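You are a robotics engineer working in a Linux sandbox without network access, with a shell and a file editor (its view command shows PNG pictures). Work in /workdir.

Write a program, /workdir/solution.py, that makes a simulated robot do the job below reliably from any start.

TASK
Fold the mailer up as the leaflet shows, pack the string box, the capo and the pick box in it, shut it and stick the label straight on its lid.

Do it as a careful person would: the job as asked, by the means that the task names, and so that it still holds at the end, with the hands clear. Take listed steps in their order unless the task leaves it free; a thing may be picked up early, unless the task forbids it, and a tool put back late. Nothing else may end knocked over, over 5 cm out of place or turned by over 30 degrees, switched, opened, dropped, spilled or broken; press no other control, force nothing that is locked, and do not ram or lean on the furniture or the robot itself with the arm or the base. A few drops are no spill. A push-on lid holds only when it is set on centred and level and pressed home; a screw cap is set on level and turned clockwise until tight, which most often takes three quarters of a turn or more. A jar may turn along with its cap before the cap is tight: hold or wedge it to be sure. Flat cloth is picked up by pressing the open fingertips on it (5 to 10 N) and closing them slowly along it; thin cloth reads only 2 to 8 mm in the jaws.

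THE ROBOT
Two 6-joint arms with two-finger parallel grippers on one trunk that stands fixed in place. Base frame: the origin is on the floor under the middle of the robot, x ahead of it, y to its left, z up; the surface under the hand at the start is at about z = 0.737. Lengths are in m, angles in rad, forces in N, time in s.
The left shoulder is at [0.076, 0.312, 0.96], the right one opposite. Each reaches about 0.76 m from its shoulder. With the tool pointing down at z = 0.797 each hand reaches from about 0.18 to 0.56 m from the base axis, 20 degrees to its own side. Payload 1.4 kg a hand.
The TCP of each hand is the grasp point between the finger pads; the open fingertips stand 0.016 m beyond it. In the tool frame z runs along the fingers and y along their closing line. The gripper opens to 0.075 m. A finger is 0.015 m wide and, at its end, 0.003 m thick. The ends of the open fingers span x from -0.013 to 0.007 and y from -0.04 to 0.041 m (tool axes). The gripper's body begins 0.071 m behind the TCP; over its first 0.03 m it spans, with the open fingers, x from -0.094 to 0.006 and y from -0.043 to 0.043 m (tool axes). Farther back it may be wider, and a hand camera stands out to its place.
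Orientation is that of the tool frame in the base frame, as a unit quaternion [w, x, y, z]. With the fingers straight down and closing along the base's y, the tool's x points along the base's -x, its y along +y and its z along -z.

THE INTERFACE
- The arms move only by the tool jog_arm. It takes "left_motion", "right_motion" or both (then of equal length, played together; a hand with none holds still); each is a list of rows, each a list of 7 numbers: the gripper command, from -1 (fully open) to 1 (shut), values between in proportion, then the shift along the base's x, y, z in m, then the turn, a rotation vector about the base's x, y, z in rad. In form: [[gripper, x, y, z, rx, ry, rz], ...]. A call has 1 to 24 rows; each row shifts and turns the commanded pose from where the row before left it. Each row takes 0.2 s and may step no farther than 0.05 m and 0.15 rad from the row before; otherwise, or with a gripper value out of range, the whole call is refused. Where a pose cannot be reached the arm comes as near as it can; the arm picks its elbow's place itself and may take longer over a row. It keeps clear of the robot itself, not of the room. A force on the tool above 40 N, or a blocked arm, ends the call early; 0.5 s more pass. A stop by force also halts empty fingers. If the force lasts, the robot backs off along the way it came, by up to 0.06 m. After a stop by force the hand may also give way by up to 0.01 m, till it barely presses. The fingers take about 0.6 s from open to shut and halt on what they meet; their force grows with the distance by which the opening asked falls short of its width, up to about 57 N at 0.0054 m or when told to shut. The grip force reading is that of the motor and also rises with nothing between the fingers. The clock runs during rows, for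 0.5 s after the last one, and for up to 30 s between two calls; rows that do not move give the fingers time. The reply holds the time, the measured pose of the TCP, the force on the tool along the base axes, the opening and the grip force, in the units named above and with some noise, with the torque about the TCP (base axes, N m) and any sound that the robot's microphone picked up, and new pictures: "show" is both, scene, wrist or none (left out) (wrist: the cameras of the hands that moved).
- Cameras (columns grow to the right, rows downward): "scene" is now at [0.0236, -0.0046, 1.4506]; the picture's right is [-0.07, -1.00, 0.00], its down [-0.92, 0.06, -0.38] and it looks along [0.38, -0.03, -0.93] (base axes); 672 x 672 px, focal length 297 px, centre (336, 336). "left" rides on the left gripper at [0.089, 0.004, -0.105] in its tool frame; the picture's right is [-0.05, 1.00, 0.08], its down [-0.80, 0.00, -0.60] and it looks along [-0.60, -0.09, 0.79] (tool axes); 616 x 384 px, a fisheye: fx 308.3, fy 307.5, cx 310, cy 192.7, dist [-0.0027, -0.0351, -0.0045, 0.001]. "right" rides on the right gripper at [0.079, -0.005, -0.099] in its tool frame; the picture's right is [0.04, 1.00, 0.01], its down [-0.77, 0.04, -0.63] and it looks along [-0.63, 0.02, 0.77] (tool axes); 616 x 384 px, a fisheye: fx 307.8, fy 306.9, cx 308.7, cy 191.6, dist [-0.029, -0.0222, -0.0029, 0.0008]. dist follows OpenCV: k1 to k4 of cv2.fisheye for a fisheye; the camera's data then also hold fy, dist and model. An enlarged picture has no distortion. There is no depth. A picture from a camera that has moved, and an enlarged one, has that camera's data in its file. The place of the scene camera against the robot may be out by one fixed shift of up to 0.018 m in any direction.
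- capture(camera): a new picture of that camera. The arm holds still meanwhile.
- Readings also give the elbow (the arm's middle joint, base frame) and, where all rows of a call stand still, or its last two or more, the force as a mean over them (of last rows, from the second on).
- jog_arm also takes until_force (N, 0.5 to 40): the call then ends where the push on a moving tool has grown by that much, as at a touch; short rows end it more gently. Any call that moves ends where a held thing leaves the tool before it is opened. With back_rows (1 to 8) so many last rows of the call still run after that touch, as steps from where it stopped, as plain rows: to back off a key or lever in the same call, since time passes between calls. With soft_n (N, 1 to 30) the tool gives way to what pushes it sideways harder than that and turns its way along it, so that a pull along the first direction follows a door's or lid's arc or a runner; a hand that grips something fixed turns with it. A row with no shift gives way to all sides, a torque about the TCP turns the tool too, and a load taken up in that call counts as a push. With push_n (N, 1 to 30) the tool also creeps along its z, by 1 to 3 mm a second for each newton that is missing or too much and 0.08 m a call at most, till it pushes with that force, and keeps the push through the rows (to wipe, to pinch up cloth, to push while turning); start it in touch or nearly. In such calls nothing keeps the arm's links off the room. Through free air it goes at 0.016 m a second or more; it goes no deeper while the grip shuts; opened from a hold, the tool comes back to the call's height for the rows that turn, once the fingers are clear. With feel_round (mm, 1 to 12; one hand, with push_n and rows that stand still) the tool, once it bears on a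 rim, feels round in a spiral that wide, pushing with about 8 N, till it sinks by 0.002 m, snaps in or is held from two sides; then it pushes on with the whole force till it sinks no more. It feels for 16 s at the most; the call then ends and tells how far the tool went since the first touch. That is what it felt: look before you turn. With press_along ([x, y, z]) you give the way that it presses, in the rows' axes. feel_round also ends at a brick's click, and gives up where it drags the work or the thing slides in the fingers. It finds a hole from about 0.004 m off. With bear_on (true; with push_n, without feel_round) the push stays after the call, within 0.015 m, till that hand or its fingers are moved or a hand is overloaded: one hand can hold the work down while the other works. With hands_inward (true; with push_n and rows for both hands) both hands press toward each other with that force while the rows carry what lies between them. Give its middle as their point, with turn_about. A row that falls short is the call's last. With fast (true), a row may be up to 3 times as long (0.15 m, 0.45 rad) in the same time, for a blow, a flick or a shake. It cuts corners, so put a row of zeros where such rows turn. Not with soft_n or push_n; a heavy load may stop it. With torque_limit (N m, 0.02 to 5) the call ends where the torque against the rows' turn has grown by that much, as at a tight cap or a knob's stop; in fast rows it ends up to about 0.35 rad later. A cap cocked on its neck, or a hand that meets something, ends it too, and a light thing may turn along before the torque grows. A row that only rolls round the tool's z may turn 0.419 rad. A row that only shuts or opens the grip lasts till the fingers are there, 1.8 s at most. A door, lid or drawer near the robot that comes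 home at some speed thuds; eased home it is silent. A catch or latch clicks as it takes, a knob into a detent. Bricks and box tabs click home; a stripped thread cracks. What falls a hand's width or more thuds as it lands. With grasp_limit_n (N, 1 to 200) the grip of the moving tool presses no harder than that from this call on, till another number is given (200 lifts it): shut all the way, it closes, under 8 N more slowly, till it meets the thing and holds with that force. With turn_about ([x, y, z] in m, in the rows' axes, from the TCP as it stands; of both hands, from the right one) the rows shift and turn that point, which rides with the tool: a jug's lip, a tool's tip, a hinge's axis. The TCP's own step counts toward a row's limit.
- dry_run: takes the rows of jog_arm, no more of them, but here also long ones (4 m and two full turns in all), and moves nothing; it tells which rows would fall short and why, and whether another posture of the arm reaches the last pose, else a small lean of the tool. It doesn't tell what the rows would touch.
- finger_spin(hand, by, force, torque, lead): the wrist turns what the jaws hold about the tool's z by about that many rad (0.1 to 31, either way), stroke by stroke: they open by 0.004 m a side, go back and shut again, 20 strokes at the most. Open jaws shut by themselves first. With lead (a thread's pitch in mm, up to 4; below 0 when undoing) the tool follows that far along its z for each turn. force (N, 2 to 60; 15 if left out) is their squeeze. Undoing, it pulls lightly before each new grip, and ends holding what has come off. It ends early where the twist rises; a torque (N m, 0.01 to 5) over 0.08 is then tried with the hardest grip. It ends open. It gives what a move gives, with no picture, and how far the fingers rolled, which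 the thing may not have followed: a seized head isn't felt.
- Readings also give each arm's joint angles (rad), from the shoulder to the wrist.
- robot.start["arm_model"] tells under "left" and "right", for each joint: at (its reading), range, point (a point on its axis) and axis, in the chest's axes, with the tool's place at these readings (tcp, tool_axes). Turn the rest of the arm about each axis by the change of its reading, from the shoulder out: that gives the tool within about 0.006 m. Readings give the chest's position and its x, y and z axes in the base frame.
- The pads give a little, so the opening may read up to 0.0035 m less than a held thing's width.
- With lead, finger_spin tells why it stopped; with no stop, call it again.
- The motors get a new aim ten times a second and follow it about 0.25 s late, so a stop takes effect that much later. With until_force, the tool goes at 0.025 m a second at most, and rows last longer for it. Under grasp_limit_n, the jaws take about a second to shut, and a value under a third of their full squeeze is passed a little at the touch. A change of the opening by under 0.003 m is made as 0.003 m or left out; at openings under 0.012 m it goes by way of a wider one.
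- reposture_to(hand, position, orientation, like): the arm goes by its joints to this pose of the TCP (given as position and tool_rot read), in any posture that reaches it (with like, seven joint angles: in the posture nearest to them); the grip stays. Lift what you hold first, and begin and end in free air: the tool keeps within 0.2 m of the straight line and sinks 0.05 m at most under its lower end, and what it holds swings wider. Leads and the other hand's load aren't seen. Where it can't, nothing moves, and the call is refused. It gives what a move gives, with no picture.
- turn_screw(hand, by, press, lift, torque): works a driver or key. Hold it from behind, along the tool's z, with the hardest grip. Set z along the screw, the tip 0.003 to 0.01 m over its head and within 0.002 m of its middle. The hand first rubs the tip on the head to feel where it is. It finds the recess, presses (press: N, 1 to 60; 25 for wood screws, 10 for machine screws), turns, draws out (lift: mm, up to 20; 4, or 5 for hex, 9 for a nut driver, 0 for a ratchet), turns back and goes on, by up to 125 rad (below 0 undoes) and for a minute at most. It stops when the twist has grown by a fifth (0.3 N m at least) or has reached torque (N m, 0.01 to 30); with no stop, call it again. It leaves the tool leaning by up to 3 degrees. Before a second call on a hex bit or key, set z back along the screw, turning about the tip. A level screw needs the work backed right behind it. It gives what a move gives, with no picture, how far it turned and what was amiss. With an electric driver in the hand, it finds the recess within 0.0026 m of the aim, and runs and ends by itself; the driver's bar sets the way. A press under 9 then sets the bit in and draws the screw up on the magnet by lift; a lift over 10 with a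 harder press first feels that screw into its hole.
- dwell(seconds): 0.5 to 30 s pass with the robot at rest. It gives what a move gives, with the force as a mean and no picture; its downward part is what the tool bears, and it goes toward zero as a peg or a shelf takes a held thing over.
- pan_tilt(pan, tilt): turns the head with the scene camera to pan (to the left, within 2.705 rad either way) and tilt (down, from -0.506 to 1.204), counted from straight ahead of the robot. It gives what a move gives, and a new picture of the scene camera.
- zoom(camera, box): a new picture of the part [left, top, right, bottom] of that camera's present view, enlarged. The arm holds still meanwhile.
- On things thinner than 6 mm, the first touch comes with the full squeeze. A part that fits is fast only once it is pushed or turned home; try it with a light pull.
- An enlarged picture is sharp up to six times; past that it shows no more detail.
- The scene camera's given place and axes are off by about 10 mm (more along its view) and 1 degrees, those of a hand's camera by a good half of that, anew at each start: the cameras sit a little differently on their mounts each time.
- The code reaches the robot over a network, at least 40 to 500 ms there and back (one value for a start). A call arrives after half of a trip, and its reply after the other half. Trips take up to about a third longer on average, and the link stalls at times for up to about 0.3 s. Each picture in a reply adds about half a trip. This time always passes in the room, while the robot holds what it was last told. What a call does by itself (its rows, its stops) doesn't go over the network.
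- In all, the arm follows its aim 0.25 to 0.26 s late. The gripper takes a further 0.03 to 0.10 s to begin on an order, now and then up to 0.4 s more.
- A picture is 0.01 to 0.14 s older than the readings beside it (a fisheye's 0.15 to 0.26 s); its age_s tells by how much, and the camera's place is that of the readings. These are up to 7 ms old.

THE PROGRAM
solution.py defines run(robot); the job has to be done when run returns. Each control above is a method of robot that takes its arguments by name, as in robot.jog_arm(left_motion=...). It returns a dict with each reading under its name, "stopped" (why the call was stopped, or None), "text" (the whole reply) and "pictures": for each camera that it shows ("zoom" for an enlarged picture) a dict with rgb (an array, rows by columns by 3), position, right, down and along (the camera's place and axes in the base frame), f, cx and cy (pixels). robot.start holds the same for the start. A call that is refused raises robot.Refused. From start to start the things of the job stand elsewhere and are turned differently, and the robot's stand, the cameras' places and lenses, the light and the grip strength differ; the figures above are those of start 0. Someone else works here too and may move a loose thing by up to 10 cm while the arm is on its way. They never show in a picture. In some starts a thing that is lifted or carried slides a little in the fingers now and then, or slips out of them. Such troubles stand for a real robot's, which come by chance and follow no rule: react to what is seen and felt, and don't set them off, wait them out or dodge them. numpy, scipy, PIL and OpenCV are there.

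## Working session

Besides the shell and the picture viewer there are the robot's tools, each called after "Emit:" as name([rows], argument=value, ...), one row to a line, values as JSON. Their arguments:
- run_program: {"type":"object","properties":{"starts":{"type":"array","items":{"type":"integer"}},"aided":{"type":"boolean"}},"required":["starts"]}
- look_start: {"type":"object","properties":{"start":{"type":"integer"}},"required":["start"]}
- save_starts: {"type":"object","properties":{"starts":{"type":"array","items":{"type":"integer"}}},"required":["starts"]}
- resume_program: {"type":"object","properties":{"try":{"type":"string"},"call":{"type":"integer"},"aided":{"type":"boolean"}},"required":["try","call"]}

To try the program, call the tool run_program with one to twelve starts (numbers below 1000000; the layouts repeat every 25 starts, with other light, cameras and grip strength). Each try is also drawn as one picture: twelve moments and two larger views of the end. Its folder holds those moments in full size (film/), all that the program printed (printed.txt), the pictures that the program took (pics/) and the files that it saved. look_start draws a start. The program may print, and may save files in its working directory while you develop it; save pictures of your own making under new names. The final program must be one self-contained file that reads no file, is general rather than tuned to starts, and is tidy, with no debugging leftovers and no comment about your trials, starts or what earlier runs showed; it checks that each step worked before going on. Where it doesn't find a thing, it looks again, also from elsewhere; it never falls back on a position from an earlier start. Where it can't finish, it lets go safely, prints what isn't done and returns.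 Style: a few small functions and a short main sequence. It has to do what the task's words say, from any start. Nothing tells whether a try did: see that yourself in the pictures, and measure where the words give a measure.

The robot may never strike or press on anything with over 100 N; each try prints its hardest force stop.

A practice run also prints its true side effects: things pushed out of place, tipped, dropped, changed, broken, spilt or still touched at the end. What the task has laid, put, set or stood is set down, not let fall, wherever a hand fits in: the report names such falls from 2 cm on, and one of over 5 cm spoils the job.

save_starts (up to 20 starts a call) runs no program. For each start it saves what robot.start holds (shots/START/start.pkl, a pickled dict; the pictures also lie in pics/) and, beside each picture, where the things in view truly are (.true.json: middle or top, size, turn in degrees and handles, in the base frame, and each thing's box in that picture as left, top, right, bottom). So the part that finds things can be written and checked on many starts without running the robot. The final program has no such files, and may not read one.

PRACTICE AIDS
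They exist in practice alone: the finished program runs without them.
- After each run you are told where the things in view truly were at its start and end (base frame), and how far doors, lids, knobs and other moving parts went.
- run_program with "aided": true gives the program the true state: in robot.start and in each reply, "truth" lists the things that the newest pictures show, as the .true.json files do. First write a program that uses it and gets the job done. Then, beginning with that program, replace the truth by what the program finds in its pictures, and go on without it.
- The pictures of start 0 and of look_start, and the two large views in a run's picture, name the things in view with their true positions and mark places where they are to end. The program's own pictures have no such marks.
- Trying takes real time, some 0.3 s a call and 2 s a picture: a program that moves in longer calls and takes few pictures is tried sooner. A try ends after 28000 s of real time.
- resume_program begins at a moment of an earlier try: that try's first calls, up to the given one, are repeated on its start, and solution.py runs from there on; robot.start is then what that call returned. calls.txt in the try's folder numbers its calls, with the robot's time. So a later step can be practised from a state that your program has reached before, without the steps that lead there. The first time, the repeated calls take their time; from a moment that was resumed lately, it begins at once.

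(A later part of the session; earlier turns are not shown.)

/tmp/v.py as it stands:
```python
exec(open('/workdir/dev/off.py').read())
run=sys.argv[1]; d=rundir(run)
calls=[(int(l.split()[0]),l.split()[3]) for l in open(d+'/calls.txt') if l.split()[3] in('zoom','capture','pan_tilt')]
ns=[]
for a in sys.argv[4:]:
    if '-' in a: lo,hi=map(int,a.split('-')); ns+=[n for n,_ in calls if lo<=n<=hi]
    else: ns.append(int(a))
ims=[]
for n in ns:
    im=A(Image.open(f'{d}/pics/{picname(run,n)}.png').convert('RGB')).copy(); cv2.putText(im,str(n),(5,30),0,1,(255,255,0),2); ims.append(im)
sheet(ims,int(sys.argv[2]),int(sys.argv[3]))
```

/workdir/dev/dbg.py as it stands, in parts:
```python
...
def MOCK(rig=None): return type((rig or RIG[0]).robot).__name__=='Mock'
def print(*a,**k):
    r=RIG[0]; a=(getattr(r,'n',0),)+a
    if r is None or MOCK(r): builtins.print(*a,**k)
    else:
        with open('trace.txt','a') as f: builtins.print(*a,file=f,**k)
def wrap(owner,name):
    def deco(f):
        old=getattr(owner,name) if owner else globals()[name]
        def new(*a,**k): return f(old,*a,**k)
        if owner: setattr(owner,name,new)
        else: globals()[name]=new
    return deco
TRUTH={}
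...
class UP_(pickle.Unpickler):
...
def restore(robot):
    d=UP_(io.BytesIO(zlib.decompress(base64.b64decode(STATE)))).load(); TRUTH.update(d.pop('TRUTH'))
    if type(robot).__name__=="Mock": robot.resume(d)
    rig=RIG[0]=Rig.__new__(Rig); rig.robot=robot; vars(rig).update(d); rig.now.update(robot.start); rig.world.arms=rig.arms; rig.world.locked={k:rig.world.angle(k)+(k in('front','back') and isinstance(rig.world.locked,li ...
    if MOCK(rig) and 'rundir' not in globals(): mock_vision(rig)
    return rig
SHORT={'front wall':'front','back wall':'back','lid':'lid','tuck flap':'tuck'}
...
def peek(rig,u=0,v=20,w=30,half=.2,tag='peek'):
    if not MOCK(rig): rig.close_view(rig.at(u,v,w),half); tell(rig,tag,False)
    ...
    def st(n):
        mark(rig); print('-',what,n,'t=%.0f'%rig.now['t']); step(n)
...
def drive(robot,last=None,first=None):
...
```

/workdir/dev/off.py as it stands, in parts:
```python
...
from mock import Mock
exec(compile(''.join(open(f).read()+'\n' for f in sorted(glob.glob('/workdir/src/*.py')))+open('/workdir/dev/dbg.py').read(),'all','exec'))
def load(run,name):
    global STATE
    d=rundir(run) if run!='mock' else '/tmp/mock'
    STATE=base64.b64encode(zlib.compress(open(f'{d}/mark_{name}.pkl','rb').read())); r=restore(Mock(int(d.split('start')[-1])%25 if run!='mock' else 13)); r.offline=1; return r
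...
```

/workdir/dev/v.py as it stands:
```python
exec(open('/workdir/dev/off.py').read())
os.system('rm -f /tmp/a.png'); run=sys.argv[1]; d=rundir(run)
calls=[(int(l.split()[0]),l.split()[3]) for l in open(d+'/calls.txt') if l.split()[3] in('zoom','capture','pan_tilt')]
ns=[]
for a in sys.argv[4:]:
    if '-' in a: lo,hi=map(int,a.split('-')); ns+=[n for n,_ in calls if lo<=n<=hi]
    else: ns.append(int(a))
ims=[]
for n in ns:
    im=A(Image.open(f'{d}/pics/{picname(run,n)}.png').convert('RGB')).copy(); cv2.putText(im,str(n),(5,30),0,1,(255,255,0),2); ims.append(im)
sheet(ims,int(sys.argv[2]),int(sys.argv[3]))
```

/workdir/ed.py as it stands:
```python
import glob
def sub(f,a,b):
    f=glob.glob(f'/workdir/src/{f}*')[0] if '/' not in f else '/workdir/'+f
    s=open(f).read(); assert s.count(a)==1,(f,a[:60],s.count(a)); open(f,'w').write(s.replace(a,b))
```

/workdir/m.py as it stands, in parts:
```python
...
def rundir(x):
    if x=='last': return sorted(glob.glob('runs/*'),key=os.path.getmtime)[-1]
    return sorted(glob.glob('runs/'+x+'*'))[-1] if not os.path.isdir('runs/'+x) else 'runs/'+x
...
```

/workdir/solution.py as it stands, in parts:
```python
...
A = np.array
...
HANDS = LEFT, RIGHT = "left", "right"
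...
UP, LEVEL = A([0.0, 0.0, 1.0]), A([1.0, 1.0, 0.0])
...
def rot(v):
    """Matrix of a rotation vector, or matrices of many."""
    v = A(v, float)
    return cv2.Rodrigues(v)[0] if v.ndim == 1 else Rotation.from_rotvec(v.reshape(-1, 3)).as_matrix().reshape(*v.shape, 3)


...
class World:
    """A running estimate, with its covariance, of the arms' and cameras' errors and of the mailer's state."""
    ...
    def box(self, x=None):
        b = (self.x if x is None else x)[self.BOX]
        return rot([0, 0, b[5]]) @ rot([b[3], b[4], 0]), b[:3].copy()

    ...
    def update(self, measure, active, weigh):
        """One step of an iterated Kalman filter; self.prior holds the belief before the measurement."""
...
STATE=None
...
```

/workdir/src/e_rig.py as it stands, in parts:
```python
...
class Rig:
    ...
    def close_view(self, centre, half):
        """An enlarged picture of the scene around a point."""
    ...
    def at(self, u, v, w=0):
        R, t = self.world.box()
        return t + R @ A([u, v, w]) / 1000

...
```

```bash
cd /workdir; cat > mk.py <<'EOF'
#!/usr/bin/env python3
# mk.py EXP [RUN MARK]...: build solution.py from src + dev/dbg.py + dev/EXP.py (+ embedded states)
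import sys,glob,os,zlib,base64
from m import rundir
s=''.join(open(f).read().rstrip()+'\n\n\n' for f in sorted(glob.glob('src/*.py')))
if sys.argv[1]=='final': s=s.rstrip()+'\n'
else:
    s+=open('dev/dbg.py').read()+'\n'; st=[]
    for run,mark in zip(sys.argv[2::2],sys.argv[3::2]):
        d=rundir(run) if run!='mock' else '/tmp/mock'; st.append(base64.b64encode(zlib.compress(open(f'{d}/mark_{mark}.pkl','rb').read()))); print('resume',os.path.basename(d),'call',mark)
    s+='STATE=%r\n'%st
    s+=open(f'dev/{sys.argv[1]}.py').read()
open('solution.py','w').write(s); compile(s,'s','exec')
EOF
python3 - <<'EOF'
from ed import sub
sub('dev/dbg.py',"""    d=UP_(io.BytesIO(zlib.decompress(base64.b64decode(STATE)))).load(); TRUTH.update(d.pop('TRUTH'))
""","""    d=min((UP_(io.BytesIO(zlib.decompress(base64.b64decode(s)))).load() for s in STATE),key=lambda d:abs(d['now']['t']-robot.start['t'])+100*sum(np.abs(A(d['now'][h+'_joint angles'])-robot.start[h+'_joint angles']).sum() for h in HANDS)); TRUTH.update(d.pop('TRUTH'))
    for a in d['arms'].values(): a.straight=.2403; a.range[2,0]=.44
""")
EOF
cat > dev/lg.py <<'EOF'
# lg.py RUN a b hands(l/r/lr) [crease ...]: per call readings
exec(open('/workdir/dev/off.py').read())
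d=rundir(sys.argv[1]); a,b=int(sys.argv[2]),int(sys.argv[3]); hs=[h for h in HANDS if h[0] in sys.argv[4]]; f=open(d+'/log.pkl','rb'); last=None
I=lambda v:'%d %d %d'%tuple(np.round(v))
while 1:
    try: r=pickle.load(f)
    except EOFError: break
    if not a<=r['n']<=b: continue
    x=r['x'][World.BOX]; R=rot(UP*x[5]); t=x[:3]; now=r['now']; s=''
    if r['control'] in('jog_arm',):
        for h in hs:
            p=r['pose'][h][0]; g=r['goal'][h]
            s+=f" {h[0]}[{I((p-t)@R*1000)}] e[{I((g[0]-p)@R*1000)}] F[{I(A(now[h+'_wrist_force'])@R)}] g{now[h+'_finger_gap']*1000:.0f}"
    T=now.get('truth') or []; T=T['things'] if isinstance(T,dict) else T
    an={SHORT[k['name'][7:]]:k['now'] for k in T if k['name'].startswith('mailer') and 'now' in k}; m=[k for k in T if k['name']=='mailer']
    s2=' '.join(f'{k}={an[k]:.0f}' for k in sys.argv[5:] if k in an)
    if m: s2+=' box[%s %.0f t%.0f]'%(I((A(m[0]['centre'])-t)@R*1000),(m[0]['yaw']-np.degrees(x[5])+180)%360-180,m[0]['tilt'])
    if s2==last: s2=''
    elif s2: last=s2
    if s or s2: print(r['n'],r['by'][-1].split(':')[0][:10] if s else '  ',s,s2,(now.get('stopped') or '')[:50])
EOF
cat dev/off.py; ./tr 109_start5 380 700
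```

```text
"""offline: load src + dbg, restore a mark, load a picture as a View"""
import sys,glob,json,pickle,zlib,base64,os
sys.path.insert(0,'/workdir'); sys.path.insert(0,'/workdir/dev')
from PIL import Image
from m import rundir
from mock import Mock
exec(compile(''.join(open(f).read()+'\n' for f in sorted(glob.glob('/workdir/src/*.py')))+open('/workdir/dev/dbg.py').read(),'all','exec'))
def load(run,name):
    global STATE
    d=rundir(run) if run!='mock' else '/tmp/mock'
    STATE=base64.b64encode(zlib.compress(open(f'{d}/mark_{name}.pkl','rb').read())); r=restore(Mock(int(d.split('start')[-1])%25 if run!='mock' else 13)); r.offline=1; return r
def picture(rig,run,pic):
    f=glob.glob(f'{rundir(run)}/pics/{pic}*.png')[0]; d=json.load(open(f[:-3]+'json')); d['rgb']=A(Image.open(f).convert('RGB'))
    n=f[:-4].split('_')[-1]; return View(d,'scene' if n=='zoom' else n,rig.now,rig.arms)
def mockrig(n):
    rig=RIG[0]=Rig(Mock(n)); rig.stage=''; mock_bearings(rig); return rig
def records(run):
    out=[]
    with open(rundir(run)+'/data.pkl','rb') as f:
        while True:
            try: out.append(dict(pickle.load(f),run=run))
            except EOFError: return out
def stage(rig,r):
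    rig.now.update(r['now']); rig.world.x,rig.world.P=r['x'].copy(),r['P'].copy(); rig.n=r['n']; return rig.world.aim(picture(rig,r['run'],picname(r['run'],r['n'])))
def picname(run,n):
    d=rundir(run); calls=[int(l.split()[0]) for l in open(d+'/calls.txt') if l.split()[3] in('zoom','capture','pan_tilt')]
    pics=sorted((os.path.basename(f)[:-4] for f in glob.glob(d+'/pics/*.png') if '/000_' not in f),key=lambda s:int(s.split('_')[0]))
    return pics[calls.index(n)-len(calls)]
def sheet(ims,cols,w):
    ims=[cv2.resize(i,(w,i.shape[0]*w//i.shape[1]),interpolation=cv2.INTER_AREA) for i in ims]; h=max(i.shape[0] for i in ims)
    M=np.zeros((h*-(-len(ims)//cols),w*cols,3),np.uint8)
    for k,i in enumerate(ims): M[k//cols*h:k//cols*h+i.shape[0],k%cols*w:k%cols*w+w]=i if i.ndim==3 else i[...,None]
    Image.fromarray(M).save('/tmp/a.png')
383 - right back ear in 0
383 here 42 -> goal (0.39 -0.02 -90) dislike 3
383 MOVE to (0.390 -0.020 -90) 
395 done F14/12 
399 plan 14 57s r[160 104 52] t32@20 c@-70 | l[-40 -4 21] t15@-150 c@179
409 peak back=73 bearR=166 fearR=102
410 done F19/2 bearR=92 fearR=93
414 - left side wall 0
428 prised innerL=13 outerL=6 topL=66
431 peak bearL=100 fearL=101 innerL=8 outerL=-0 topL=157
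435 peak bearL=89 fearL=85 innerL=-6 outerL=64 topL=43
436 done F8/26 fearL=83 innerL=-0 outerL=33 topL=68
440 - left side wall 1
440 plan 11 2s l[-128 -27 73] t21@-103 c@-88 | r[25 -4 21] t30@-60 c@-94
459 ! stopped in row 2 (right hand)
459 left side wall: an arm was stopped on its way
460 done F25/26 err [-3 9 0] back=77 bearL=94 fearL=86 innerL=28 outerL=51 topL=77
464 - left side wall 2
464 plan 12 2s l[-111 -22 93] t28@-99 c@-87 | r[58 -4 21] t30@-60 c@-60
486 ! stopped in row 2 (right hand)
486 left side wall: an arm was stopped on its way
487 done F31/25 err [ 0 23 -1] back=80 bearL=90 innerL=65 topL=43
491 - left side wall 3
491 plan 21 7s l[-111 -32 93] t28@-99 c@-87 | r[58 -4 21] t30@-61 c@-61
525 ! ['heard: click, click']
528 done F27/29 err [1 4 0] back=88 fearL=90 front=88 innerL=100 outerL=90 topL=80
532 look (0.400 -0.043 -88) fearR=87
532 - right side wall 0
532 here 76 -> goal (0.45 -0.00 -82) dislike 0
532 MOVE to (0.450 -0.000 -82) 
542 done F1/3 lid=9
546 plan 43 16s r[195 -8 25] t10@-53 c@-91 | l[-95 -50 73] t26@-90 c@-90
564 prised innerL=97 topL=84
567 peak 
569 r at [154 -16 24] e [0 8 2] F [0 0 0] trim [0 0 0] gap 0.0
571 nopinch (0.452 0.003 -82) 
571 right side wall: the fingers close on nothing
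572 done F30/9 
576 - right side wall 1
576 plan 44 6s r[195 -8 25] t10@-53 c@-91 | l[-95 -50 73] t26@-90 c@-90
593 prised innerR=13 outerR=3 topR=69
594 ! stopped in row 9 (right hand): the held thing left the tool; the commanded pose is now the []
597 peak err [-5 5 -1] bearR=106 fearR=106 innerL=94 outerR=-0 topL=86 topR=157
601 peak err [-5 5 -1] fearR=93 innerR=-6 outerR=70 topR=38
602 done F32/10 err [-5 5 -1] innerR=-1 topR=64
606 - right side wall 2
606 here 607 -> goal (0.47 0.08 -106) dislike 8
606 MOVE to (0.470 0.080 -106) 
617 done F23/2 err [-55 120 -17] front=91 innerL=92 topL=88
624 here 750 -> goal (0.47 0.08 -106) dislike 8
624 MOVE to (0.467 0.060 -98) 
636 done F15/2 err [-116 122 -9] 
651 no room
651 right side wall: the mailer is not to be made out
653 done F1/1 
666 ERROR FAILED right side wall: Trouble('the mailer is not to be made out') [('fold_side', 1727), ('persist', 1411), ('stands', 1725), ('look', 1140)]
666 END FAILED right side wall: Trouble('the mailer is not to be made out') t=1215 real 1814 cpu 219
```

```bash
cd /workdir; sed -i "s/STATE=base64.b64encode(zlib.compress(open(f'{d}\/mark_{name}.pkl','rb').read()));/STATE=[base64.b64encode(zlib.compress(open(f'{d}\/mark_{name}.pkl','rb').read()))];/" dev/off.py
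cat > dev/one.py <<'EOF'
class Enough(Exception): pass
BUSY=[]
@wrap(Rig,'call')
def _(old,self,control,**k):
    r=old(self,control,**k)
    if control=='jog_arm' and not MOCK(self) and not any(f.name=='travel' for f in traceback.extract_stack()):
        keep=dict(r); self.close_view(self.at(0,30,30),.24); self.now.update(stopped=keep['stopped'],text=keep['text'])
    return self.now
TRIES=[1]
@wrap(None,'let_go')
def _(old,rig):
    old(rig); TRIES[0]-=1
    if TRIES[0]<=0: peek(rig); raise Enough()
def run(robot): drive(robot)
EOF
./tr 109_start2 150 300; ./tr 109_start12 180 300; ./mk.py one 109_start5 606 109_start5 440 109_start2 192 109_start12 222 109_start7 142
```

```text
159 done F15/21 err [-4 1 0] fearL=-4 fearR=-13 front=88
163 - back wall 0
180 prised bearL=44
184 peak back=53 bearL=55
188 done F6/17 back=20 bearL=9
192 - back wall 1
192 here inf -> goal (0.43 0.08 -74) dislike 0
192 MOVE to (0.430 0.080 -74) 
203 done F15/15 err [3 5 3] 
217 peak 
218 done F4/15 
222 - back wall 2
233 peak 
234 done F3/16 
238 - back wall 3
249 peak 
250 done F4/15 
254 - back wall 4
265 peak 
266 done F4/15 
270 - back wall 5
281 peak 
282 done F6/16 
286 - back wall 6
297 peak 
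298 done F3/17 
180 done F13/11 
184 MOVE to (0.390 0.020 -74) 
193 done F15/14 err [2 5 0] 
210 prised bearL=43
214 peak back=53 bearL=55
218 done F6/16 back=22 bearL=9
222 - back wall 1
233 peak err [17 -1 -8] lid=6 wingL=2
234 done F2/14 err [17 -1 -8] lid=1
238 - back wall 2
248 peak front=86 lid=24
249 done F15/23 bearL=-2 lid=11
254 - squaring the mailer up 0
254 MOVE to (0.450 0.040 -82) 
265 done F14/17 err [19 10 -6] 
269 done F3/1 
270 - left front ear in 0
281 peak back=40 fearL=169 front=84
282 done F1/19 fearL=94 front=82
286 - left back ear in 0
286 plan 31 48s l[-155 123 15] t40@160 c@-120 | r[58 -4 21] t30@-13 c@-130
296 peak back=50 bearL=166
297 done F2/17 bearL=93
resume 109_start5 call 606
resume 109_start5 call 440
resume 109_start2 call 192
resume 109_start12 call 222
resume 109_start7 call 142
```

Emit:
resume_program(try="109_start2", call=192, aided=true)

```text
start 2: the program ran to its end; ended at 376 s after 20 calls; force stops 0; side effects: none; picture: runs/110_start2/film.png
truly, at the start (base frame, m): mailer middle [0.359, 0.099, 0.748], turned -66.0 degrees; string box middle [0.312, 0.398, 0.762], turned -82.0 degrees; mailer inside top [0.363, 0.101, 0.749], turned -66.0 degrees; capo middle [0.39, 0.413, 0.762], turned -79.0 degrees; pick box middle [0.471, 0.404, 0.762], turned 101.0 degrees; label middle [0.503, -0.22, 0.821], turned -81.0 degrees; spares tray middle [0.39, 0.413, 0.752], turned -79.0 degrees; mailer left inner wall middle [0.282, 0.27, 0.748], turned to 0.0 degrees (shut 90.0, open 0.0); mailer left wall top middle [0.294, 0.242, 0.748], turned to 0.0 degrees (shut 90.0, open 0.0); mailer left back ear middle [0.389, 0.247, 0.748], turned to 0.0 degrees (shut 90.0, open 0.0); mailer left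 outer wall middle [0.307, 0.214, 0.748], turned to 0.0 degrees (shut 90.0, open 0.0); mailer left lid wing middle [0.477, 0.27, 0.748], turned to 0.0 degrees (shut 90.0, open 0.0); label feeder middle [0.541, -0.214, 0.784], turned -81.0 degrees; mailer left front ear middle [0.229, 0.174, 0.748], turned to -0.0 degrees (shut 90.0, open 0.0); mailer back wall middle [0.44, 0.136, 0.748], turned to -0.0 degrees (shut 90.0, open 0.0); mailer right front ear middle [0.329, -0.048, 0.748], turned to -0.0 degrees (shut 90.0, open 0.0)
truly, at the end (base frame, m): mailer middle [0.427, 0.077, 0.748], turned -75.0 degrees; string box middle [0.312, 0.398, 0.762], turned -82.0 degrees; mailer inside top [0.431, 0.078, 0.75], turned -75.0 degrees; capo middle [0.39, 0.413, 0.762], turned -79.0 degrees; pick box middle [0.471, 0.404, 0.762], turned 101.0 degrees; label middle [0.503, -0.22, 0.821], turned -81.0 degrees; spares tray middle [0.39, 0.413, 0.752], turned -79.0 degrees; empty can middle [0.21, -0.656, 0.96], turned -169.0 degrees; label feeder middle [0.541, -0.214, 0.784], turned -81.0 degrees; mailer left inner wall middle [0.38, 0.258, 0.749], turned to -0.0 degrees (shut 90.0, open 0.0); mailer left wall top middle [0.387, 0.229, 0.748], turned to 1.1 degrees (shut 90.0, open 0.0); mailer left front ear middle [0.334, 0.179, 0.774], turned to -3.6 degrees (shut 90.0, open 0.0); black player clock key middle [-0.009, 0.747, 0.794], slid to -0.0 (shut 0.0, open 0.003); mailer right front ear middle [0.392, -0.058, 0.774], turned to -13.2 degrees (shut 90.0, open 0.0); mailer right inner wall middle [0.475, -0.104, 0.748], turned to -0.0 degrees (shut 90.0, open 0.0); mailer left outer wall middle [0.395, 0.199, 0.748], turned to -0.0 degrees (shut 90.0, open 0.0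)
truly, parts that move: mailer left inner wall turns from 90 (shut) to 0 (open) degrees: 0 at the start, 0 to 0 on the way, -0 at the end; mailer left wall top turns from 90 (shut) to 0 (open) degrees: 0 at the start, 0 to 2.2 on the way, 1.1 at the end; mailer left back ear turns from 90 (shut) to 0 (open) degrees: 0 at the start, -1.5 to 54.9 on the way, 8.8 at the end; mailer left outer wall turns from 90 (shut) to 0 (open) degrees: 0 at the start, -2.8 to 0 on the way, -0 at the end; mailer left lid wing turns from 90 (shut) to 0 (open) degrees: 0 at the start, 0 to 0 on the way, 0 at the end; mailer left front ear turns from 90 (shut) to 0 (open) degrees: -0 at the start, -29 to 56.5 on the way, -3.6 at the end; mailer back wall turns from 90 (shut) to 0 (open) degrees: -0 at the start, -0 to 53.4 on the way, 19.9 at the end; mailer right front ear turns from 90 (shut) to 0 (open) degrees: -0 at the start, -28 to -0 on the way, -13.2 at the end
```

Emit:
resume_program(try="109_start12", call=222, aided=true)

```text
start 12: the program ran to its end; ended at 389 s after 26 calls; force stops 0; side effects: none; picture: runs/111_start12/film.png
truly, at the start (base frame, m): mailer middle [0.392, 0.035, 0.734], turned -69.0 degrees; string box middle [0.298, 0.412, 0.747], turned -89.0 degrees; mailer inside top [0.396, 0.037, 0.735], turned -69.0 degrees; capo middle [0.39, 0.419, 0.748], turned -86.0 degrees; pick box middle [0.475, 0.437, 0.747], turned 68.0 degrees; label middle [0.481, -0.266, 0.807], turned -85.0 degrees; mailer left inner wall middle [0.327, 0.21, 0.734], turned to 0.0 degrees (shut 90.0, open 0.0); spares tray middle [0.39, 0.419, 0.737], turned -86.0 degrees; label feeder middle [0.518, -0.262, 0.77], turned -85.0 degrees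; mailer left wall top middle [0.337, 0.182, 0.734], turned to 0.0 degrees (shut 90.0, open 0.0); mailer left outer wall middle [0.348, 0.153, 0.734], turned to 0.0 degrees (shut 90.0, open 0.0); mailer left front ear middle [0.267, 0.119, 0.734], turned to -0.0 degrees (shut 90.0, open 0.0); mailer left back ear middle [0.432, 0.18, 0.734], turned to 0.0 degrees (shut 90.0, open 0.0); sandwich press switch middle [0.621, -0.66, 0.92], turned to -7.0 degrees (shut -7.0, open 7.0); mailer left lid wing middle [0.521, 0.198, 0.734], turned to 0.0 degrees (shut 90.0, open 0.0); mailer right inner wall middle [0.458, -0.14, 0.734], turned to 0.0 degrees (shut 90.0, open 0.0)
truly, at the end (base frame, m): mailer middle [0.37, 0.016, 0.734], turned -66.0 degrees; string box middle [0.298, 0.412, 0.747], turned -89.0 degrees; mailer inside top [0.374, 0.017, 0.735], turned -66.0 degrees; capo middle [0.39, 0.419, 0.748], turned -86.0 degrees; pick box middle [0.475, 0.437, 0.747], turned 68.0 degrees; label middle [0.481, -0.266, 0.807], turned -85.0 degrees; spares tray middle [0.39, 0.419, 0.737], turned -86.0 degrees; empty can middle [0.144, -0.669, 0.949], turned -173.0 degrees; label feeder middle [0.518, -0.262, 0.77], turned -85.0 degrees; mailer right front ear middle [0.356, -0.123, 0.759], turned to -14.6 degrees (shut 90.0, open 0.0); mailer right inner wall middle [0.446, -0.155, 0.734], turned to -0.0 degrees (shut 90.0, open 0.0); mailer right wall top middle [0.434, -0.128, 0.734], turned to 0.2 degrees (shut 90.0, open 0.0); mailer left inner wall middle [0.294, 0.187, 0.734], turned to -0.1 degrees (shut 90.0, open 0.0); mailer right outer wall middle [0.421, -0.099, 0.734], turned to -0.0 degrees (shut 90.0, open 0.0); mailer left wall top middle [0.306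, 0.159, 0.734], turned to 0.8 degrees (shut 90.0, open 0.0); mailer left lid wing middle [0.456, 0.171, 0.818], turned to 1.5 degrees (shut 90.0, open 0.0)
truly, parts that move: mailer left inner wall turns from 90 (shut) to 0 (open) degrees: 0 at the start, -0.1 to 0 on the way, -0.1 at the end; mailer left wall top turns from 90 (shut) to 0 (open) degrees: 0 at the start, 0 to 1.9 on the way, 0.8 at the end; mailer left outer wall turns from 90 (shut) to 0 (open) degrees: 0 at the start, -2.3 to 0 on the way, 0 at the end; mailer left front ear turns from 90 (shut) to 0 (open) degrees: -0 at the start, -32.1 to 56 on the way, -6.4 at the end; mailer left back ear turns from 90 (shut) to 0 (open) degrees: 0 at the start, -1.6 to 55.2 on the way, 9 at the end; sandwich press switch turns from -7 (shut) to 7 (open) degrees: -7 at the start, -7 to -7 on the way, -7 at the end; mailer left lid wing turns from 90 (shut) to 0 (open) degrees: 0 at the start, 0 to 1.8 on the way, 1.5 at the end; mailer right inner wall turns from 90 (shut) to 0 (open) degrees: 0 at the start, 0 to 0 on the way, -0 at the end
```

Emit:
resume_program(try="109_start7", call=142, aided=true)

```text
start 7: the program ran to its end; ended at 286 s after 92 calls; force stops 0; side effects: none; picture: runs/112_start7/film.png
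truly, at the start (base frame, m): mailer middle [0.344, 0.01, 0.736], turned -88.0 degrees; string box middle [0.407, 0.363, 0.751], turned -87.0 degrees; mailer inside top [0.348, 0.011, 0.738], turned -88.0 degrees; capo middle [0.49, 0.372, 0.751], turned -84.0 degrees; pick box middle [0.57, 0.35, 0.749], turned -112.0 degrees; label middle [0.482, -0.247, 0.81], turned -91.0 degrees; mailer front wall middle [0.255, 0.008, 0.736], turned to 0.0 degrees (shut 90.0, open 0.0); mailer right front ear middle [0.26, -0.114, 0.736], turned to -0.0 degrees (shut 90.0, open 0.0); mailer right outer wall middle [0.348, -0.115, 0.736], turned to 0.0 degrees (shut 90.0, open 0.0); mailer right wall top middle [0.349, -0.146, 0.736], turned to 0.0 degrees (shut 90.0, open 0.0); mailer left front ear middle [0.253, 0.13, 0.736], turned to -0.0 degrees (shut 90.0, open 0.0); mailer back wall middle [0.433, 0.013, 0.736], turned to -0.0 degrees (shut 90.0, open 0.0); mailer right inner wall middle [0.35, -0.177, 0.736], turned to 0.0 degrees (shut 90.0, open 0.0); mailer left outer wall middle [0.34, 0.136, 0.736], turned to 0.0 degrees (shut 90.0, open 0.0); mailer right back ear middle [0.436, -0.109, 0.736], turned to 0.0 degrees (shut 90.0, open 0.0); black player clock key middle [0.213, 0.826, 0.782], slid to -0.0 (shut 0.0, open 0.003)
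truly, at the end (base frame, m): mailer middle [0.459, 0.071, 0.736], turned -83.0 degrees; string box middle [0.407, 0.363, 0.751], turned -87.0 degrees; mailer inside top [0.463, 0.071, 0.738], turned -83.0 degrees; capo middle [0.49, 0.372, 0.751], turned -84.0 degrees; pick box middle [0.57, 0.35, 0.749], turned -112.0 degrees; label middle [0.482, -0.247, 0.81], turned -91.0 degrees; empty can middle [0.114, -0.614, 0.955], turned -179.0 degrees; label feeder middle [0.52, -0.248, 0.772], turned -91.0 degrees; spares tray middle [0.49, 0.372, 0.741], turned -84.0 degrees; mailer left inner wall middle [0.437, 0.257, 0.736], turned to -0.0 degrees (shut 90.0, open 0.0); mailer left front ear middle [0.358, 0.182, 0.736], turned to 0.0 degrees (shut 90.0, open 0.0); mailer left wall top middle [0.441, 0.227, 0.736], turned to 0.1 degrees (shut 90.0, open 0.0); mailer right inner wall middle [0.481, -0.115, 0.737], turned to -0.0 degrees (shut 90.0, open 0.0); sandwich press switch middle [0.59, -0.65, 0.923], turned to -7.0 degrees (shut -7.0, open 7.0); mailer right front ear middle [0.386, -0.061, 0.736], turned to 0.0 degrees (shut 90.0, open 0.0); mailer left outer wall middle [0.444, 0.196, 0.736], turned to 0.0 degrees (shut 90.0, open 0.0)
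truly, parts that move: mailer front wall turns from 90 (shut) to 0 (open) degrees: 0 at the start, 0 to 0 on the way, 0 at the end; mailer right front ear turns from 90 (shut) to 0 (open) degrees: -0 at the start, -0 to -0 on the way, 0 at the end; mailer right outer wall turns from 90 (shut) to 0 (open) degrees: 0 at the start, 0 to 0 on the way, 0 at the end; mailer right wall top turns from 90 (shut) to 0 (open) degrees: 0 at the start, 0 to 0.2 on the way, 0.2 at the end; mailer left front ear turns from 90 (shut) to 0 (open) degrees: -0 at the start, -0 to 10.7 on the way, 0 at the end; mailer back wall turns from 90 (shut) to 0 (open) degrees: -0 at the start, -0 to -0 on the way, -0 at the end; mailer right inner wall turns from 90 (shut) to 0 (open) degrees: 0 at the start, 0 to 0 on the way, -0 at the end; mailer left outer wall turns from 90 (shut) to 0 (open) degrees: 0 at the start, 0 to 0 on the way, 0 at the end
```

Emit:
resume_program(try="109_start5", call=440, aided=true)

```text
start 5: the program ran to its end; ended at 835 s after 38 calls; force stops 1, the hardest at 40 N; side effects: none; picture: runs/113_start5/film.png
truly, at the start (base frame, m): mailer middle [0.456, 0.017, 0.733], turned 159.0 degrees; string box middle [0.433, 0.306, 0.747], turned -88.0 degrees; mailer inside top [0.455, 0.013, 0.734], turned 159.0 degrees; capo middle [0.512, 0.313, 0.748], turned -85.0 degrees; pick box middle [0.586, 0.32, 0.747], turned -82.0 degrees; label middle [0.576, -0.315, 0.806], turned -87.0 degrees; black player clock key middle [0.184, 0.649, 0.776], slid to -0.0 (shut 0.0, open 0.003); clock reset key middle [0.131, 0.642, 0.773], slid to -0.0 (shut 0.0, open 0.003); mailer right lid wing middle [0.293, -0.112, 0.733], turned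 to 0.0 degrees (shut 90.0, open 0.0); mailer right back ear middle [0.311, -0.022, 0.733], turned to 0.0 degrees (shut 90.0, open 0.0); chess clock middle [0.131, 0.642, 0.743], turned -172.0 degrees; mailer lid middle [0.394, -0.148, 0.733], turned to -0.0 degrees (shut 90.0, open 0.0); mailer back wall middle [0.425, -0.067, 0.733], turned to -0.0 degrees (shut 90.0, open 0.0); white player clock key middle [0.078, 0.634, 0.776], slid to -0.0 (shut 0.0, open 0.003); mailer tuck flap middle [0.364, -0.226, 0.733], turned to -0.0 degrees (shut 90.0, open 0.0); mailer right outer wall middle [0.339, 0.062, 0.733], turned to -0.0 degrees (shut 90.0, open 0.0)
truly, at the end (base frame, m): mailer middle [0.396, -0.022, 0.733], turned -90.0 degrees; string box middle [0.433, 0.306, 0.747], turned -88.0 degrees; mailer inside top [0.4, -0.022, 0.734], turned -90.0 degrees; capo middle [0.512, 0.313, 0.748], turned -85.0 degrees; pick box middle [0.586, 0.32, 0.747], turned -82.0 degrees; label middle [0.576, -0.315, 0.806], turned -87.0 degrees; black player clock key middle [0.184, 0.649, 0.776], slid to -0.0 (shut 0.0, open 0.003); white player clock key middle [0.078, 0.634, 0.776], slid to -0.0 (shut 0.0, open 0.003); chess clock middle [0.131, 0.642, 0.743], turned -172.0 degrees; empty can middle [0.233, -0.731, 0.948], turned -175.0 degrees; empty can middle [0.148, -0.738, 0.948], turned -175.0 degrees; mailer right inner wall middle [0.396, -0.209, 0.733], turned to 0.2 degrees (shut 90.0, open 0.0); mailer right wall top middle [0.396, -0.179, 0.733], turned to 0.1 degrees (shut 90.0, open 0.0); mailer right front ear middle [0.359, -0.115, 0.762], turned to 92.4 degrees (shut 90.0, open 0.0); spares tray middle [0.512, 0.313, 0.737], turned -85.0 degrees; mailer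 right outer wall middle [0.396, -0.148, 0.733], turned to 0.0 degrees (shut 90.0, open 0.0)
truly, parts that move: black player clock key slides from 0 (shut) to 3 (open) mm: -0 at the start, -0 to -0 on the way, -0 at the end; clock reset key slides from 0 (shut) to 3 (open) mm: -0 at the start, -0 to -0 on the way, -0 at the end; mailer right lid wing turns from 90 (shut) to 0 (open) degrees: 0 at the start, 0 to 0.5 on the way, 0.1 at the end; mailer right back ear turns from 90 (shut) to 0 (open) degrees: 0 at the start, -1.2 to 165.9 on the way, 91.9 at the end; mailer lid turns from 90 (shut) to 0 (open) degrees: -0 at the start, -0.7 to 24.1 on the way, 10.6 at the end; mailer back wall turns from 90 (shut) to 0 (open) degrees: -0 at the start, -0 to 140.9 on the way, 76.5 at the end; white player clock key slides from 0 (shut) to 3 (open) mm: -0 at the start, -0 to -0 on the way, -0 at the end; mailer tuck flap turns from 90 (shut) to 0 (open) degrees: -0 at the start, -0 to 0.2 on the way, 0.2 at the end
```

Emit:
resume_program(try="109_start5", call=606, aided=true)

```text
start 5: the program ran to its end; ended at 1137 s after 26 calls; force stops 2, the hardest at 40 N; side effects: none; picture: runs/114_start5/film.png
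truly, at the start (base frame, m): mailer middle [0.456, 0.017, 0.733], turned 159.0 degrees; string box middle [0.433, 0.306, 0.747], turned -88.0 degrees; mailer inside top [0.455, 0.013, 0.734], turned 159.0 degrees; capo middle [0.512, 0.313, 0.748], turned -85.0 degrees; pick box middle [0.586, 0.32, 0.747], turned -82.0 degrees; label middle [0.576, -0.315, 0.806], turned -87.0 degrees; black player clock key middle [0.184, 0.649, 0.776], slid to -0.0 (shut 0.0, open 0.003); clock reset key middle [0.131, 0.642, 0.773], slid to -0.0 (shut 0.0, open 0.003); mailer right lid wing middle [0.293, -0.112, 0.733], turned to 0.0 degrees (shut 90.0, open 0.0); mailer right back ear middle [0.311, -0.022, 0.733], turned to 0.0 degrees (shut 90.0, open 0.0); chess clock middle [0.131, 0.642, 0.743], turned -172.0 degrees; mailer lid middle [0.394, -0.148, 0.733], turned to -0.0 degrees (shut 90.0, open 0.0); mailer back wall middle [0.425, -0.067, 0.733], turned to -0.0 degrees (shut 90.0, open 0.0); white player clock key middle [0.078, 0.634, 0.776], slid to -0.0 (shut 0.0, open 0.003); mailer tuck flap middle [0.364, -0.226, 0.733], turned to -0.0 degrees (shut 90.0, open 0.0); mailer right outer wall middle [0.339, 0.062, 0.733], turned to -0.0 degrees (shut 90.0, open 0.0)
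truly, at the end (base frame, m): mailer middle [0.519, -0.034, 0.733], turned -83.0 degrees; string box middle [0.433, 0.306, 0.747], turned -88.0 degrees; mailer inside top [0.523, -0.034, 0.734], turned -83.0 degrees; capo middle [0.512, 0.313, 0.748], turned -85.0 degrees; pick box middle [0.586, 0.32, 0.747], turned -82.0 degrees; label middle [0.576, -0.315, 0.806], turned -87.0 degrees; black player clock key middle [0.184, 0.649, 0.776], slid to -0.0 (shut 0.0, open 0.003); clock reset key middle [0.131, 0.642, 0.773], slid to -0.0 (shut 0.0, open 0.003); white player clock key middle [0.078, 0.634, 0.776], slid to -0.0 (shut 0.0, open 0.003); chess clock middle [0.131, 0.642, 0.743], turned -172.0 degrees; empty can middle [0.233, -0.731, 0.948], turned -175.0 degrees; empty can middle [0.148, -0.738, 0.948], turned -175.0 degrees; spares tray middle [0.512, 0.313, 0.737], turned -85.0 degrees; mailer right inner wall middle [0.535, -0.171, 0.798], turned to -1.3 degrees (shut 90.0, open 0.0); label feeder middle [0.614, -0.313, 0.769], turned -87.0 degrees; mailer right wall top middle [0.535, -0.175, 0.768], turned to 64.0 degrees (shut 90.0, open 0.0)
truly, parts that move: black player clock key slides from 0 (shut) to 3 (open) mm: -0 at the start, -0 to -0 on the way, -0 at the end; clock reset key slides from 0 (shut) to 3 (open) mm: -0 at the start, -0 to -0 on the way, -0 at the end; mailer right lid wing turns from 90 (shut) to 0 (open) degrees: 0 at the start, -0.5 to 0.1 on the way, -0.5 at the end; mailer right back ear turns from 90 (shut) to 0 (open) degrees: 0 at the start, 0 to 106.5 on the way, 92.1 at the end; mailer lid turns from 90 (shut) to 0 (open) degrees: -0 at the start, -0 to 8.6 on the way, 8.5 at the end; mailer back wall turns from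 90 (shut) to 0 (open) degrees: -0 at the start, -0 to 88.4 on the way, 88.4 at the end; white player clock key slides from 0 (shut) to 3 (open) mm: -0 at the start, -0 to -0 on the way, -0 at the end; mailer tuck flap turns from 90 (shut) to 0 (open) degrees: -0 at the start, -0 to 0.2 on the way, 0.2 at the end
```

```bash
cd /workdir; ls -lt runs | head -7
```

```text
total 632
drwxr-xr-x 4 agent agent 4096 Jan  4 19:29 114_start5
drwxr-xr-x 4 agent agent 4096 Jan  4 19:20 113_start5
drwxr-xr-x 4 agent agent 4096 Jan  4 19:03 112_start7
drwxr-xr-x 4 agent agent 4096 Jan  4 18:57 111_start12
drwxr-xr-x 4 agent agent 4096 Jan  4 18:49 110_start2
drwxr-xr-x 4 agent agent 4096 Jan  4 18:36 109_start5
```

```bash
cd /workdir; cat runs/110_start2/trace.txt | cut -c1-200; cat runs/111_start12/trace.txt | cut -c1-200; python3 dev/lg.py 111_start12 0 999 lr back lid wingL; python3 dev/v.py 111_start12 4 400 225-250
```

```text
192 - raising the back wall 0 t=346
192   here inf -> goal (0.43 0.08 -74) dislike 0
192   MOVE to (0.430 0.080 -74) crowd [0.  0.  0.2 0.4 0.4]
192   best 4 l[-125    8   21] t0@-180 c@-90 | r[126 -10  21] t0@-180 c@-150
206    done F14/13 (0.430 0.080 -74) err [2 3 1] bearL=9 fearL=-4 fearR=-13
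212   peek (0.430 0.080 -74) err [3 3 1] 
212 ERROR FAILED raising the back wall: Enough() [('raise_wall', 1592), ('persist', 1407), ('step', 1585), ('raise_lid', 1545), ('set_to', 1392), ('make_room', 1346), ('shift_mailer', 1364), ('move_ma
212 END FAILED raising the back wall: Enough() t=376 real 43 cpu 7
222 - raising the back wall 0 t=358
222   plan 1 1s l[-160  192   56] t64@-174 c@-85 | r[130 -15  21] t30@-76 c@-140
234    see left 0.54 n 127 [0. 0. 0.] err [-3 -2  0]
240    peak (0.386 0.015 -74) err [16 -1 -8] bearL=9 fearR=-15 lid=6 wingL=2
242    done F2/15 (0.386 0.015 -74) err [16 -1 -8] front=87 lid=1
248   peek (0.386 0.015 -74) err [16 -1 -8] 
248 ERROR FAILED raising the back wall: Enough() [('raise_wall', 1592), ('persist', 1413)]
248 END FAILED raising the back wall: Enough() t=389 real 43 cpu 2
0 223 travel  l[-163 191 58] e[3 0 -2] F[0 1 -1] g0 r[131 -18 22] e[-1 3 -1] F[1 -1 0] g0 back=22 lid=-0 wingL=0 box[0 1 1 -0 t0] 
0 225 take_hold  l[-162 191 58] e[3 1 -2] F[1 0 1] g0 r[131 -18 22] e[-1 3 -1] F[0 0 0] g0  
0 227 settle  l[-162 191 58] e[3 1 -2] F[0 0 0] g0 r[130 -16 20] e[0 1 1] F[0 0 0] g0  
0 229 take_hold  l[-162 191 58] e[3 1 -2] F[0 0 1] g0 r[129 -10 4] e[1 -5 -5] F[1 -1 4] g0 back=21 lid=-0 wingL=0 box[-2 3 1 -0 t0] 
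0 231 take_hold  l[-162 191 58] e[3 1 -2] F[0 0 0] g0 r[131 -14 1] e[-1 -1 2] F[0 -1 14] g0  
0 235 raise_lid  l[-115 191 21] e[2 1 -2] F[0 0 0] g0 r[130 -14 1] e[0 -1 2] F[0 0 14] g0 lid=-0 wingL=0 box[-2 3 1 -0 t0] 
0 237 raise_lid  l[-99 31 116] e[3 4 3] F[-1 2 0] g0 r[128 -17 1] e[2 2 2] F[-1 0 14] g0 lid=6 wingL=2 box[-6 -15 1 8 t0] 
0 239 raise_lid  l[-99 31 116] e[3 4 3] F[0 0 0] g0 r[128 -17 1] e[2 2 2] F[0 -1 15] g0  
0 241 raise_lid  l[-163 136 103] e[2 1 1] F[1 -1 1] g0 r[128 -17 1] e[2 2 2] F[1 -1 15] g0 lid=1 wingL=2 box[-6 -15 1 8 t0] 
0 243 let_go  l[-163 136 103] e[2 1 1] F[0 -1 0] g0 r[126 -13 4] e[4 -2 -5] F[1 -3 6] g0  
0 245 let_go  l[-163 136 103] e[2 1 1] F[1 0 0] g0 r[131 -17 21] e[-1 2 0] F[0 1 -1] g0  
0 247 travel  l[-503 -44 216] e[2 1 1] F[0 0 0] g74 r[359 -218 216] e[1 0 1] F[1 -1 0] g74 wingL=2 box[-6 -15 1 8 t0] 
```

View /tmp/a.png

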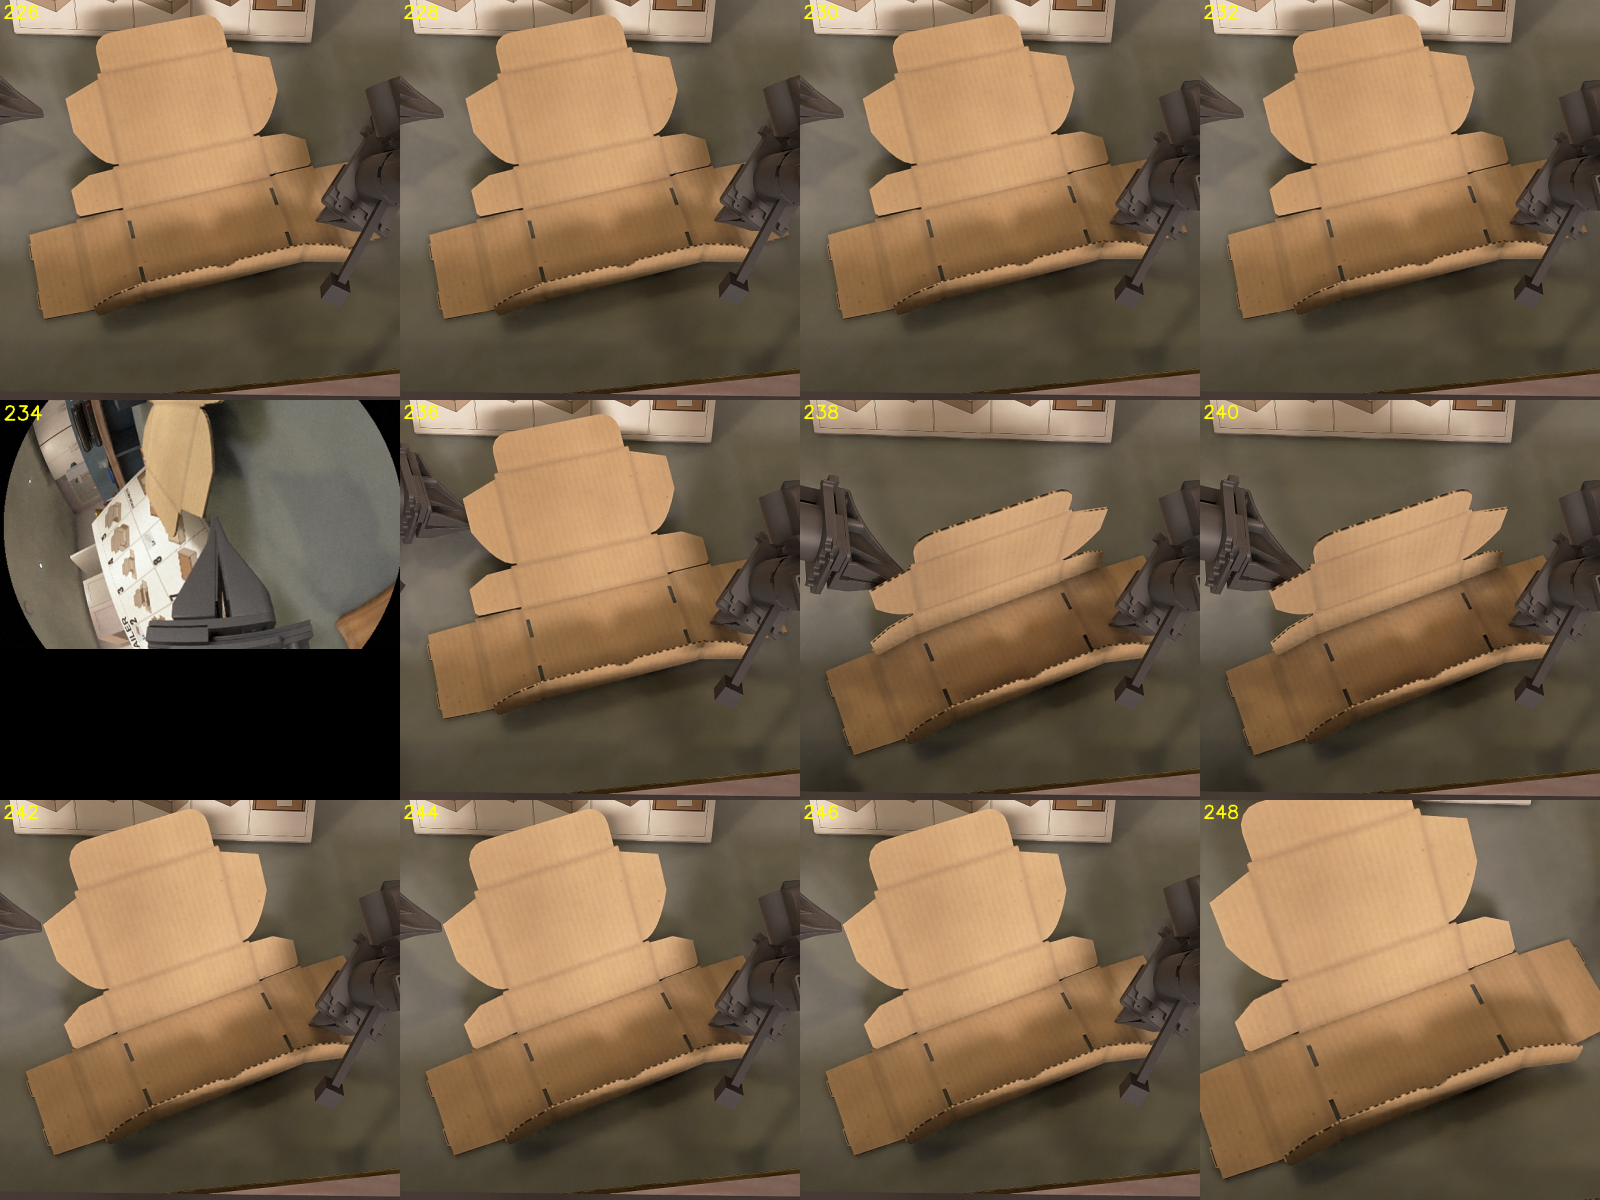

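```bash
cd /workdir; sed -i 's/    if s or s2: print(/    if s or s2: builtins.print(/' dev/lg.py; cut -c1-150 runs/114_start5/trace.txt | head -8; python3 dev/lg.py 114_start5 0 999 l outerL; python3 dev/v.py 114_start5 4 400 610-632
```

```text
606 - folding the right side wall 0 t=1110
606   here 605 -> goal (0.47 0.08 -106) dislike 8
606   MOVE to (0.470 0.080 -106) crowd [0. 0. 0. 0. 0.]
606   best 11 l[-95 -50  73] t26@-90 c@-90
626    done F23/2 (0.470 0.080 -106) err [-49 114 -23] back=88 bearL=90 fearL=90 front=91 innerL=93 lid=8 outerL=90 topL=87
632   peek (0.470 0.080 -106) err [-49 114 -23] topR=64
632 ERROR FAILED folding the right side wall: Enough() [('fold_side', 1730), ('persist', 1407), ('step', 1725), ('roll_side', 1708), ('set_to', 1392),
632 END FAILED folding the right side wall: Enough() t=1136 real 33 cpu 5
607 travel  l[-101 -62 69] e[6 11 4] F[-2 -1 0] g40 outerL=90 box[1 0 1 -0 t0] 
609 take_hold  l[-76 -11 56] e[-19 -13 -36] F[-3 -4 16] g40 outerL=90 box[26 45 1 -0 t0] 
611 settle  l[-77 -10 56] e[-19 -14 -36] F[-3 -6 22] g40  
613 settle  l[-77 -10 55] e[-18 -14 -36] F[-3 -6 20] g40  
615 settle  l[-77 -10 55] e[-18 -14 -36] F[-3 -6 21] g40  
617 settle  l[-77 -10 55] e[-18 -14 -36] F[-4 -6 20] g40  
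619 take_hold  l[-108 -44 6] e[13 20 14] F[0 -1 -1] g0 outerL=90 box[44 70 1 -0 t0] 
621 take_hold  l[-110 -44 3] e[15 20 16] F[-1 0 0] g0  
623 move_maile  l[-190 33 3] e[18 18 16] F[0 0 0] g0  
625 settle  l[-172 50 4] e[0 1 15] F[-1 -2 1] g0  
627 let_go  l[-95 -21 6] e[0 -3 13] F[-1 0 0] g0 outerL=90 box[96 79 1 23 t0] 
629 let_go  l[-99 -61 65] e[4 10 9] F[0 0 -1] g40  
631 travel  l[-317 -377 213] e[1 12 5] F[1 0 0] g75  box[96 79 1 23 t0] 
```

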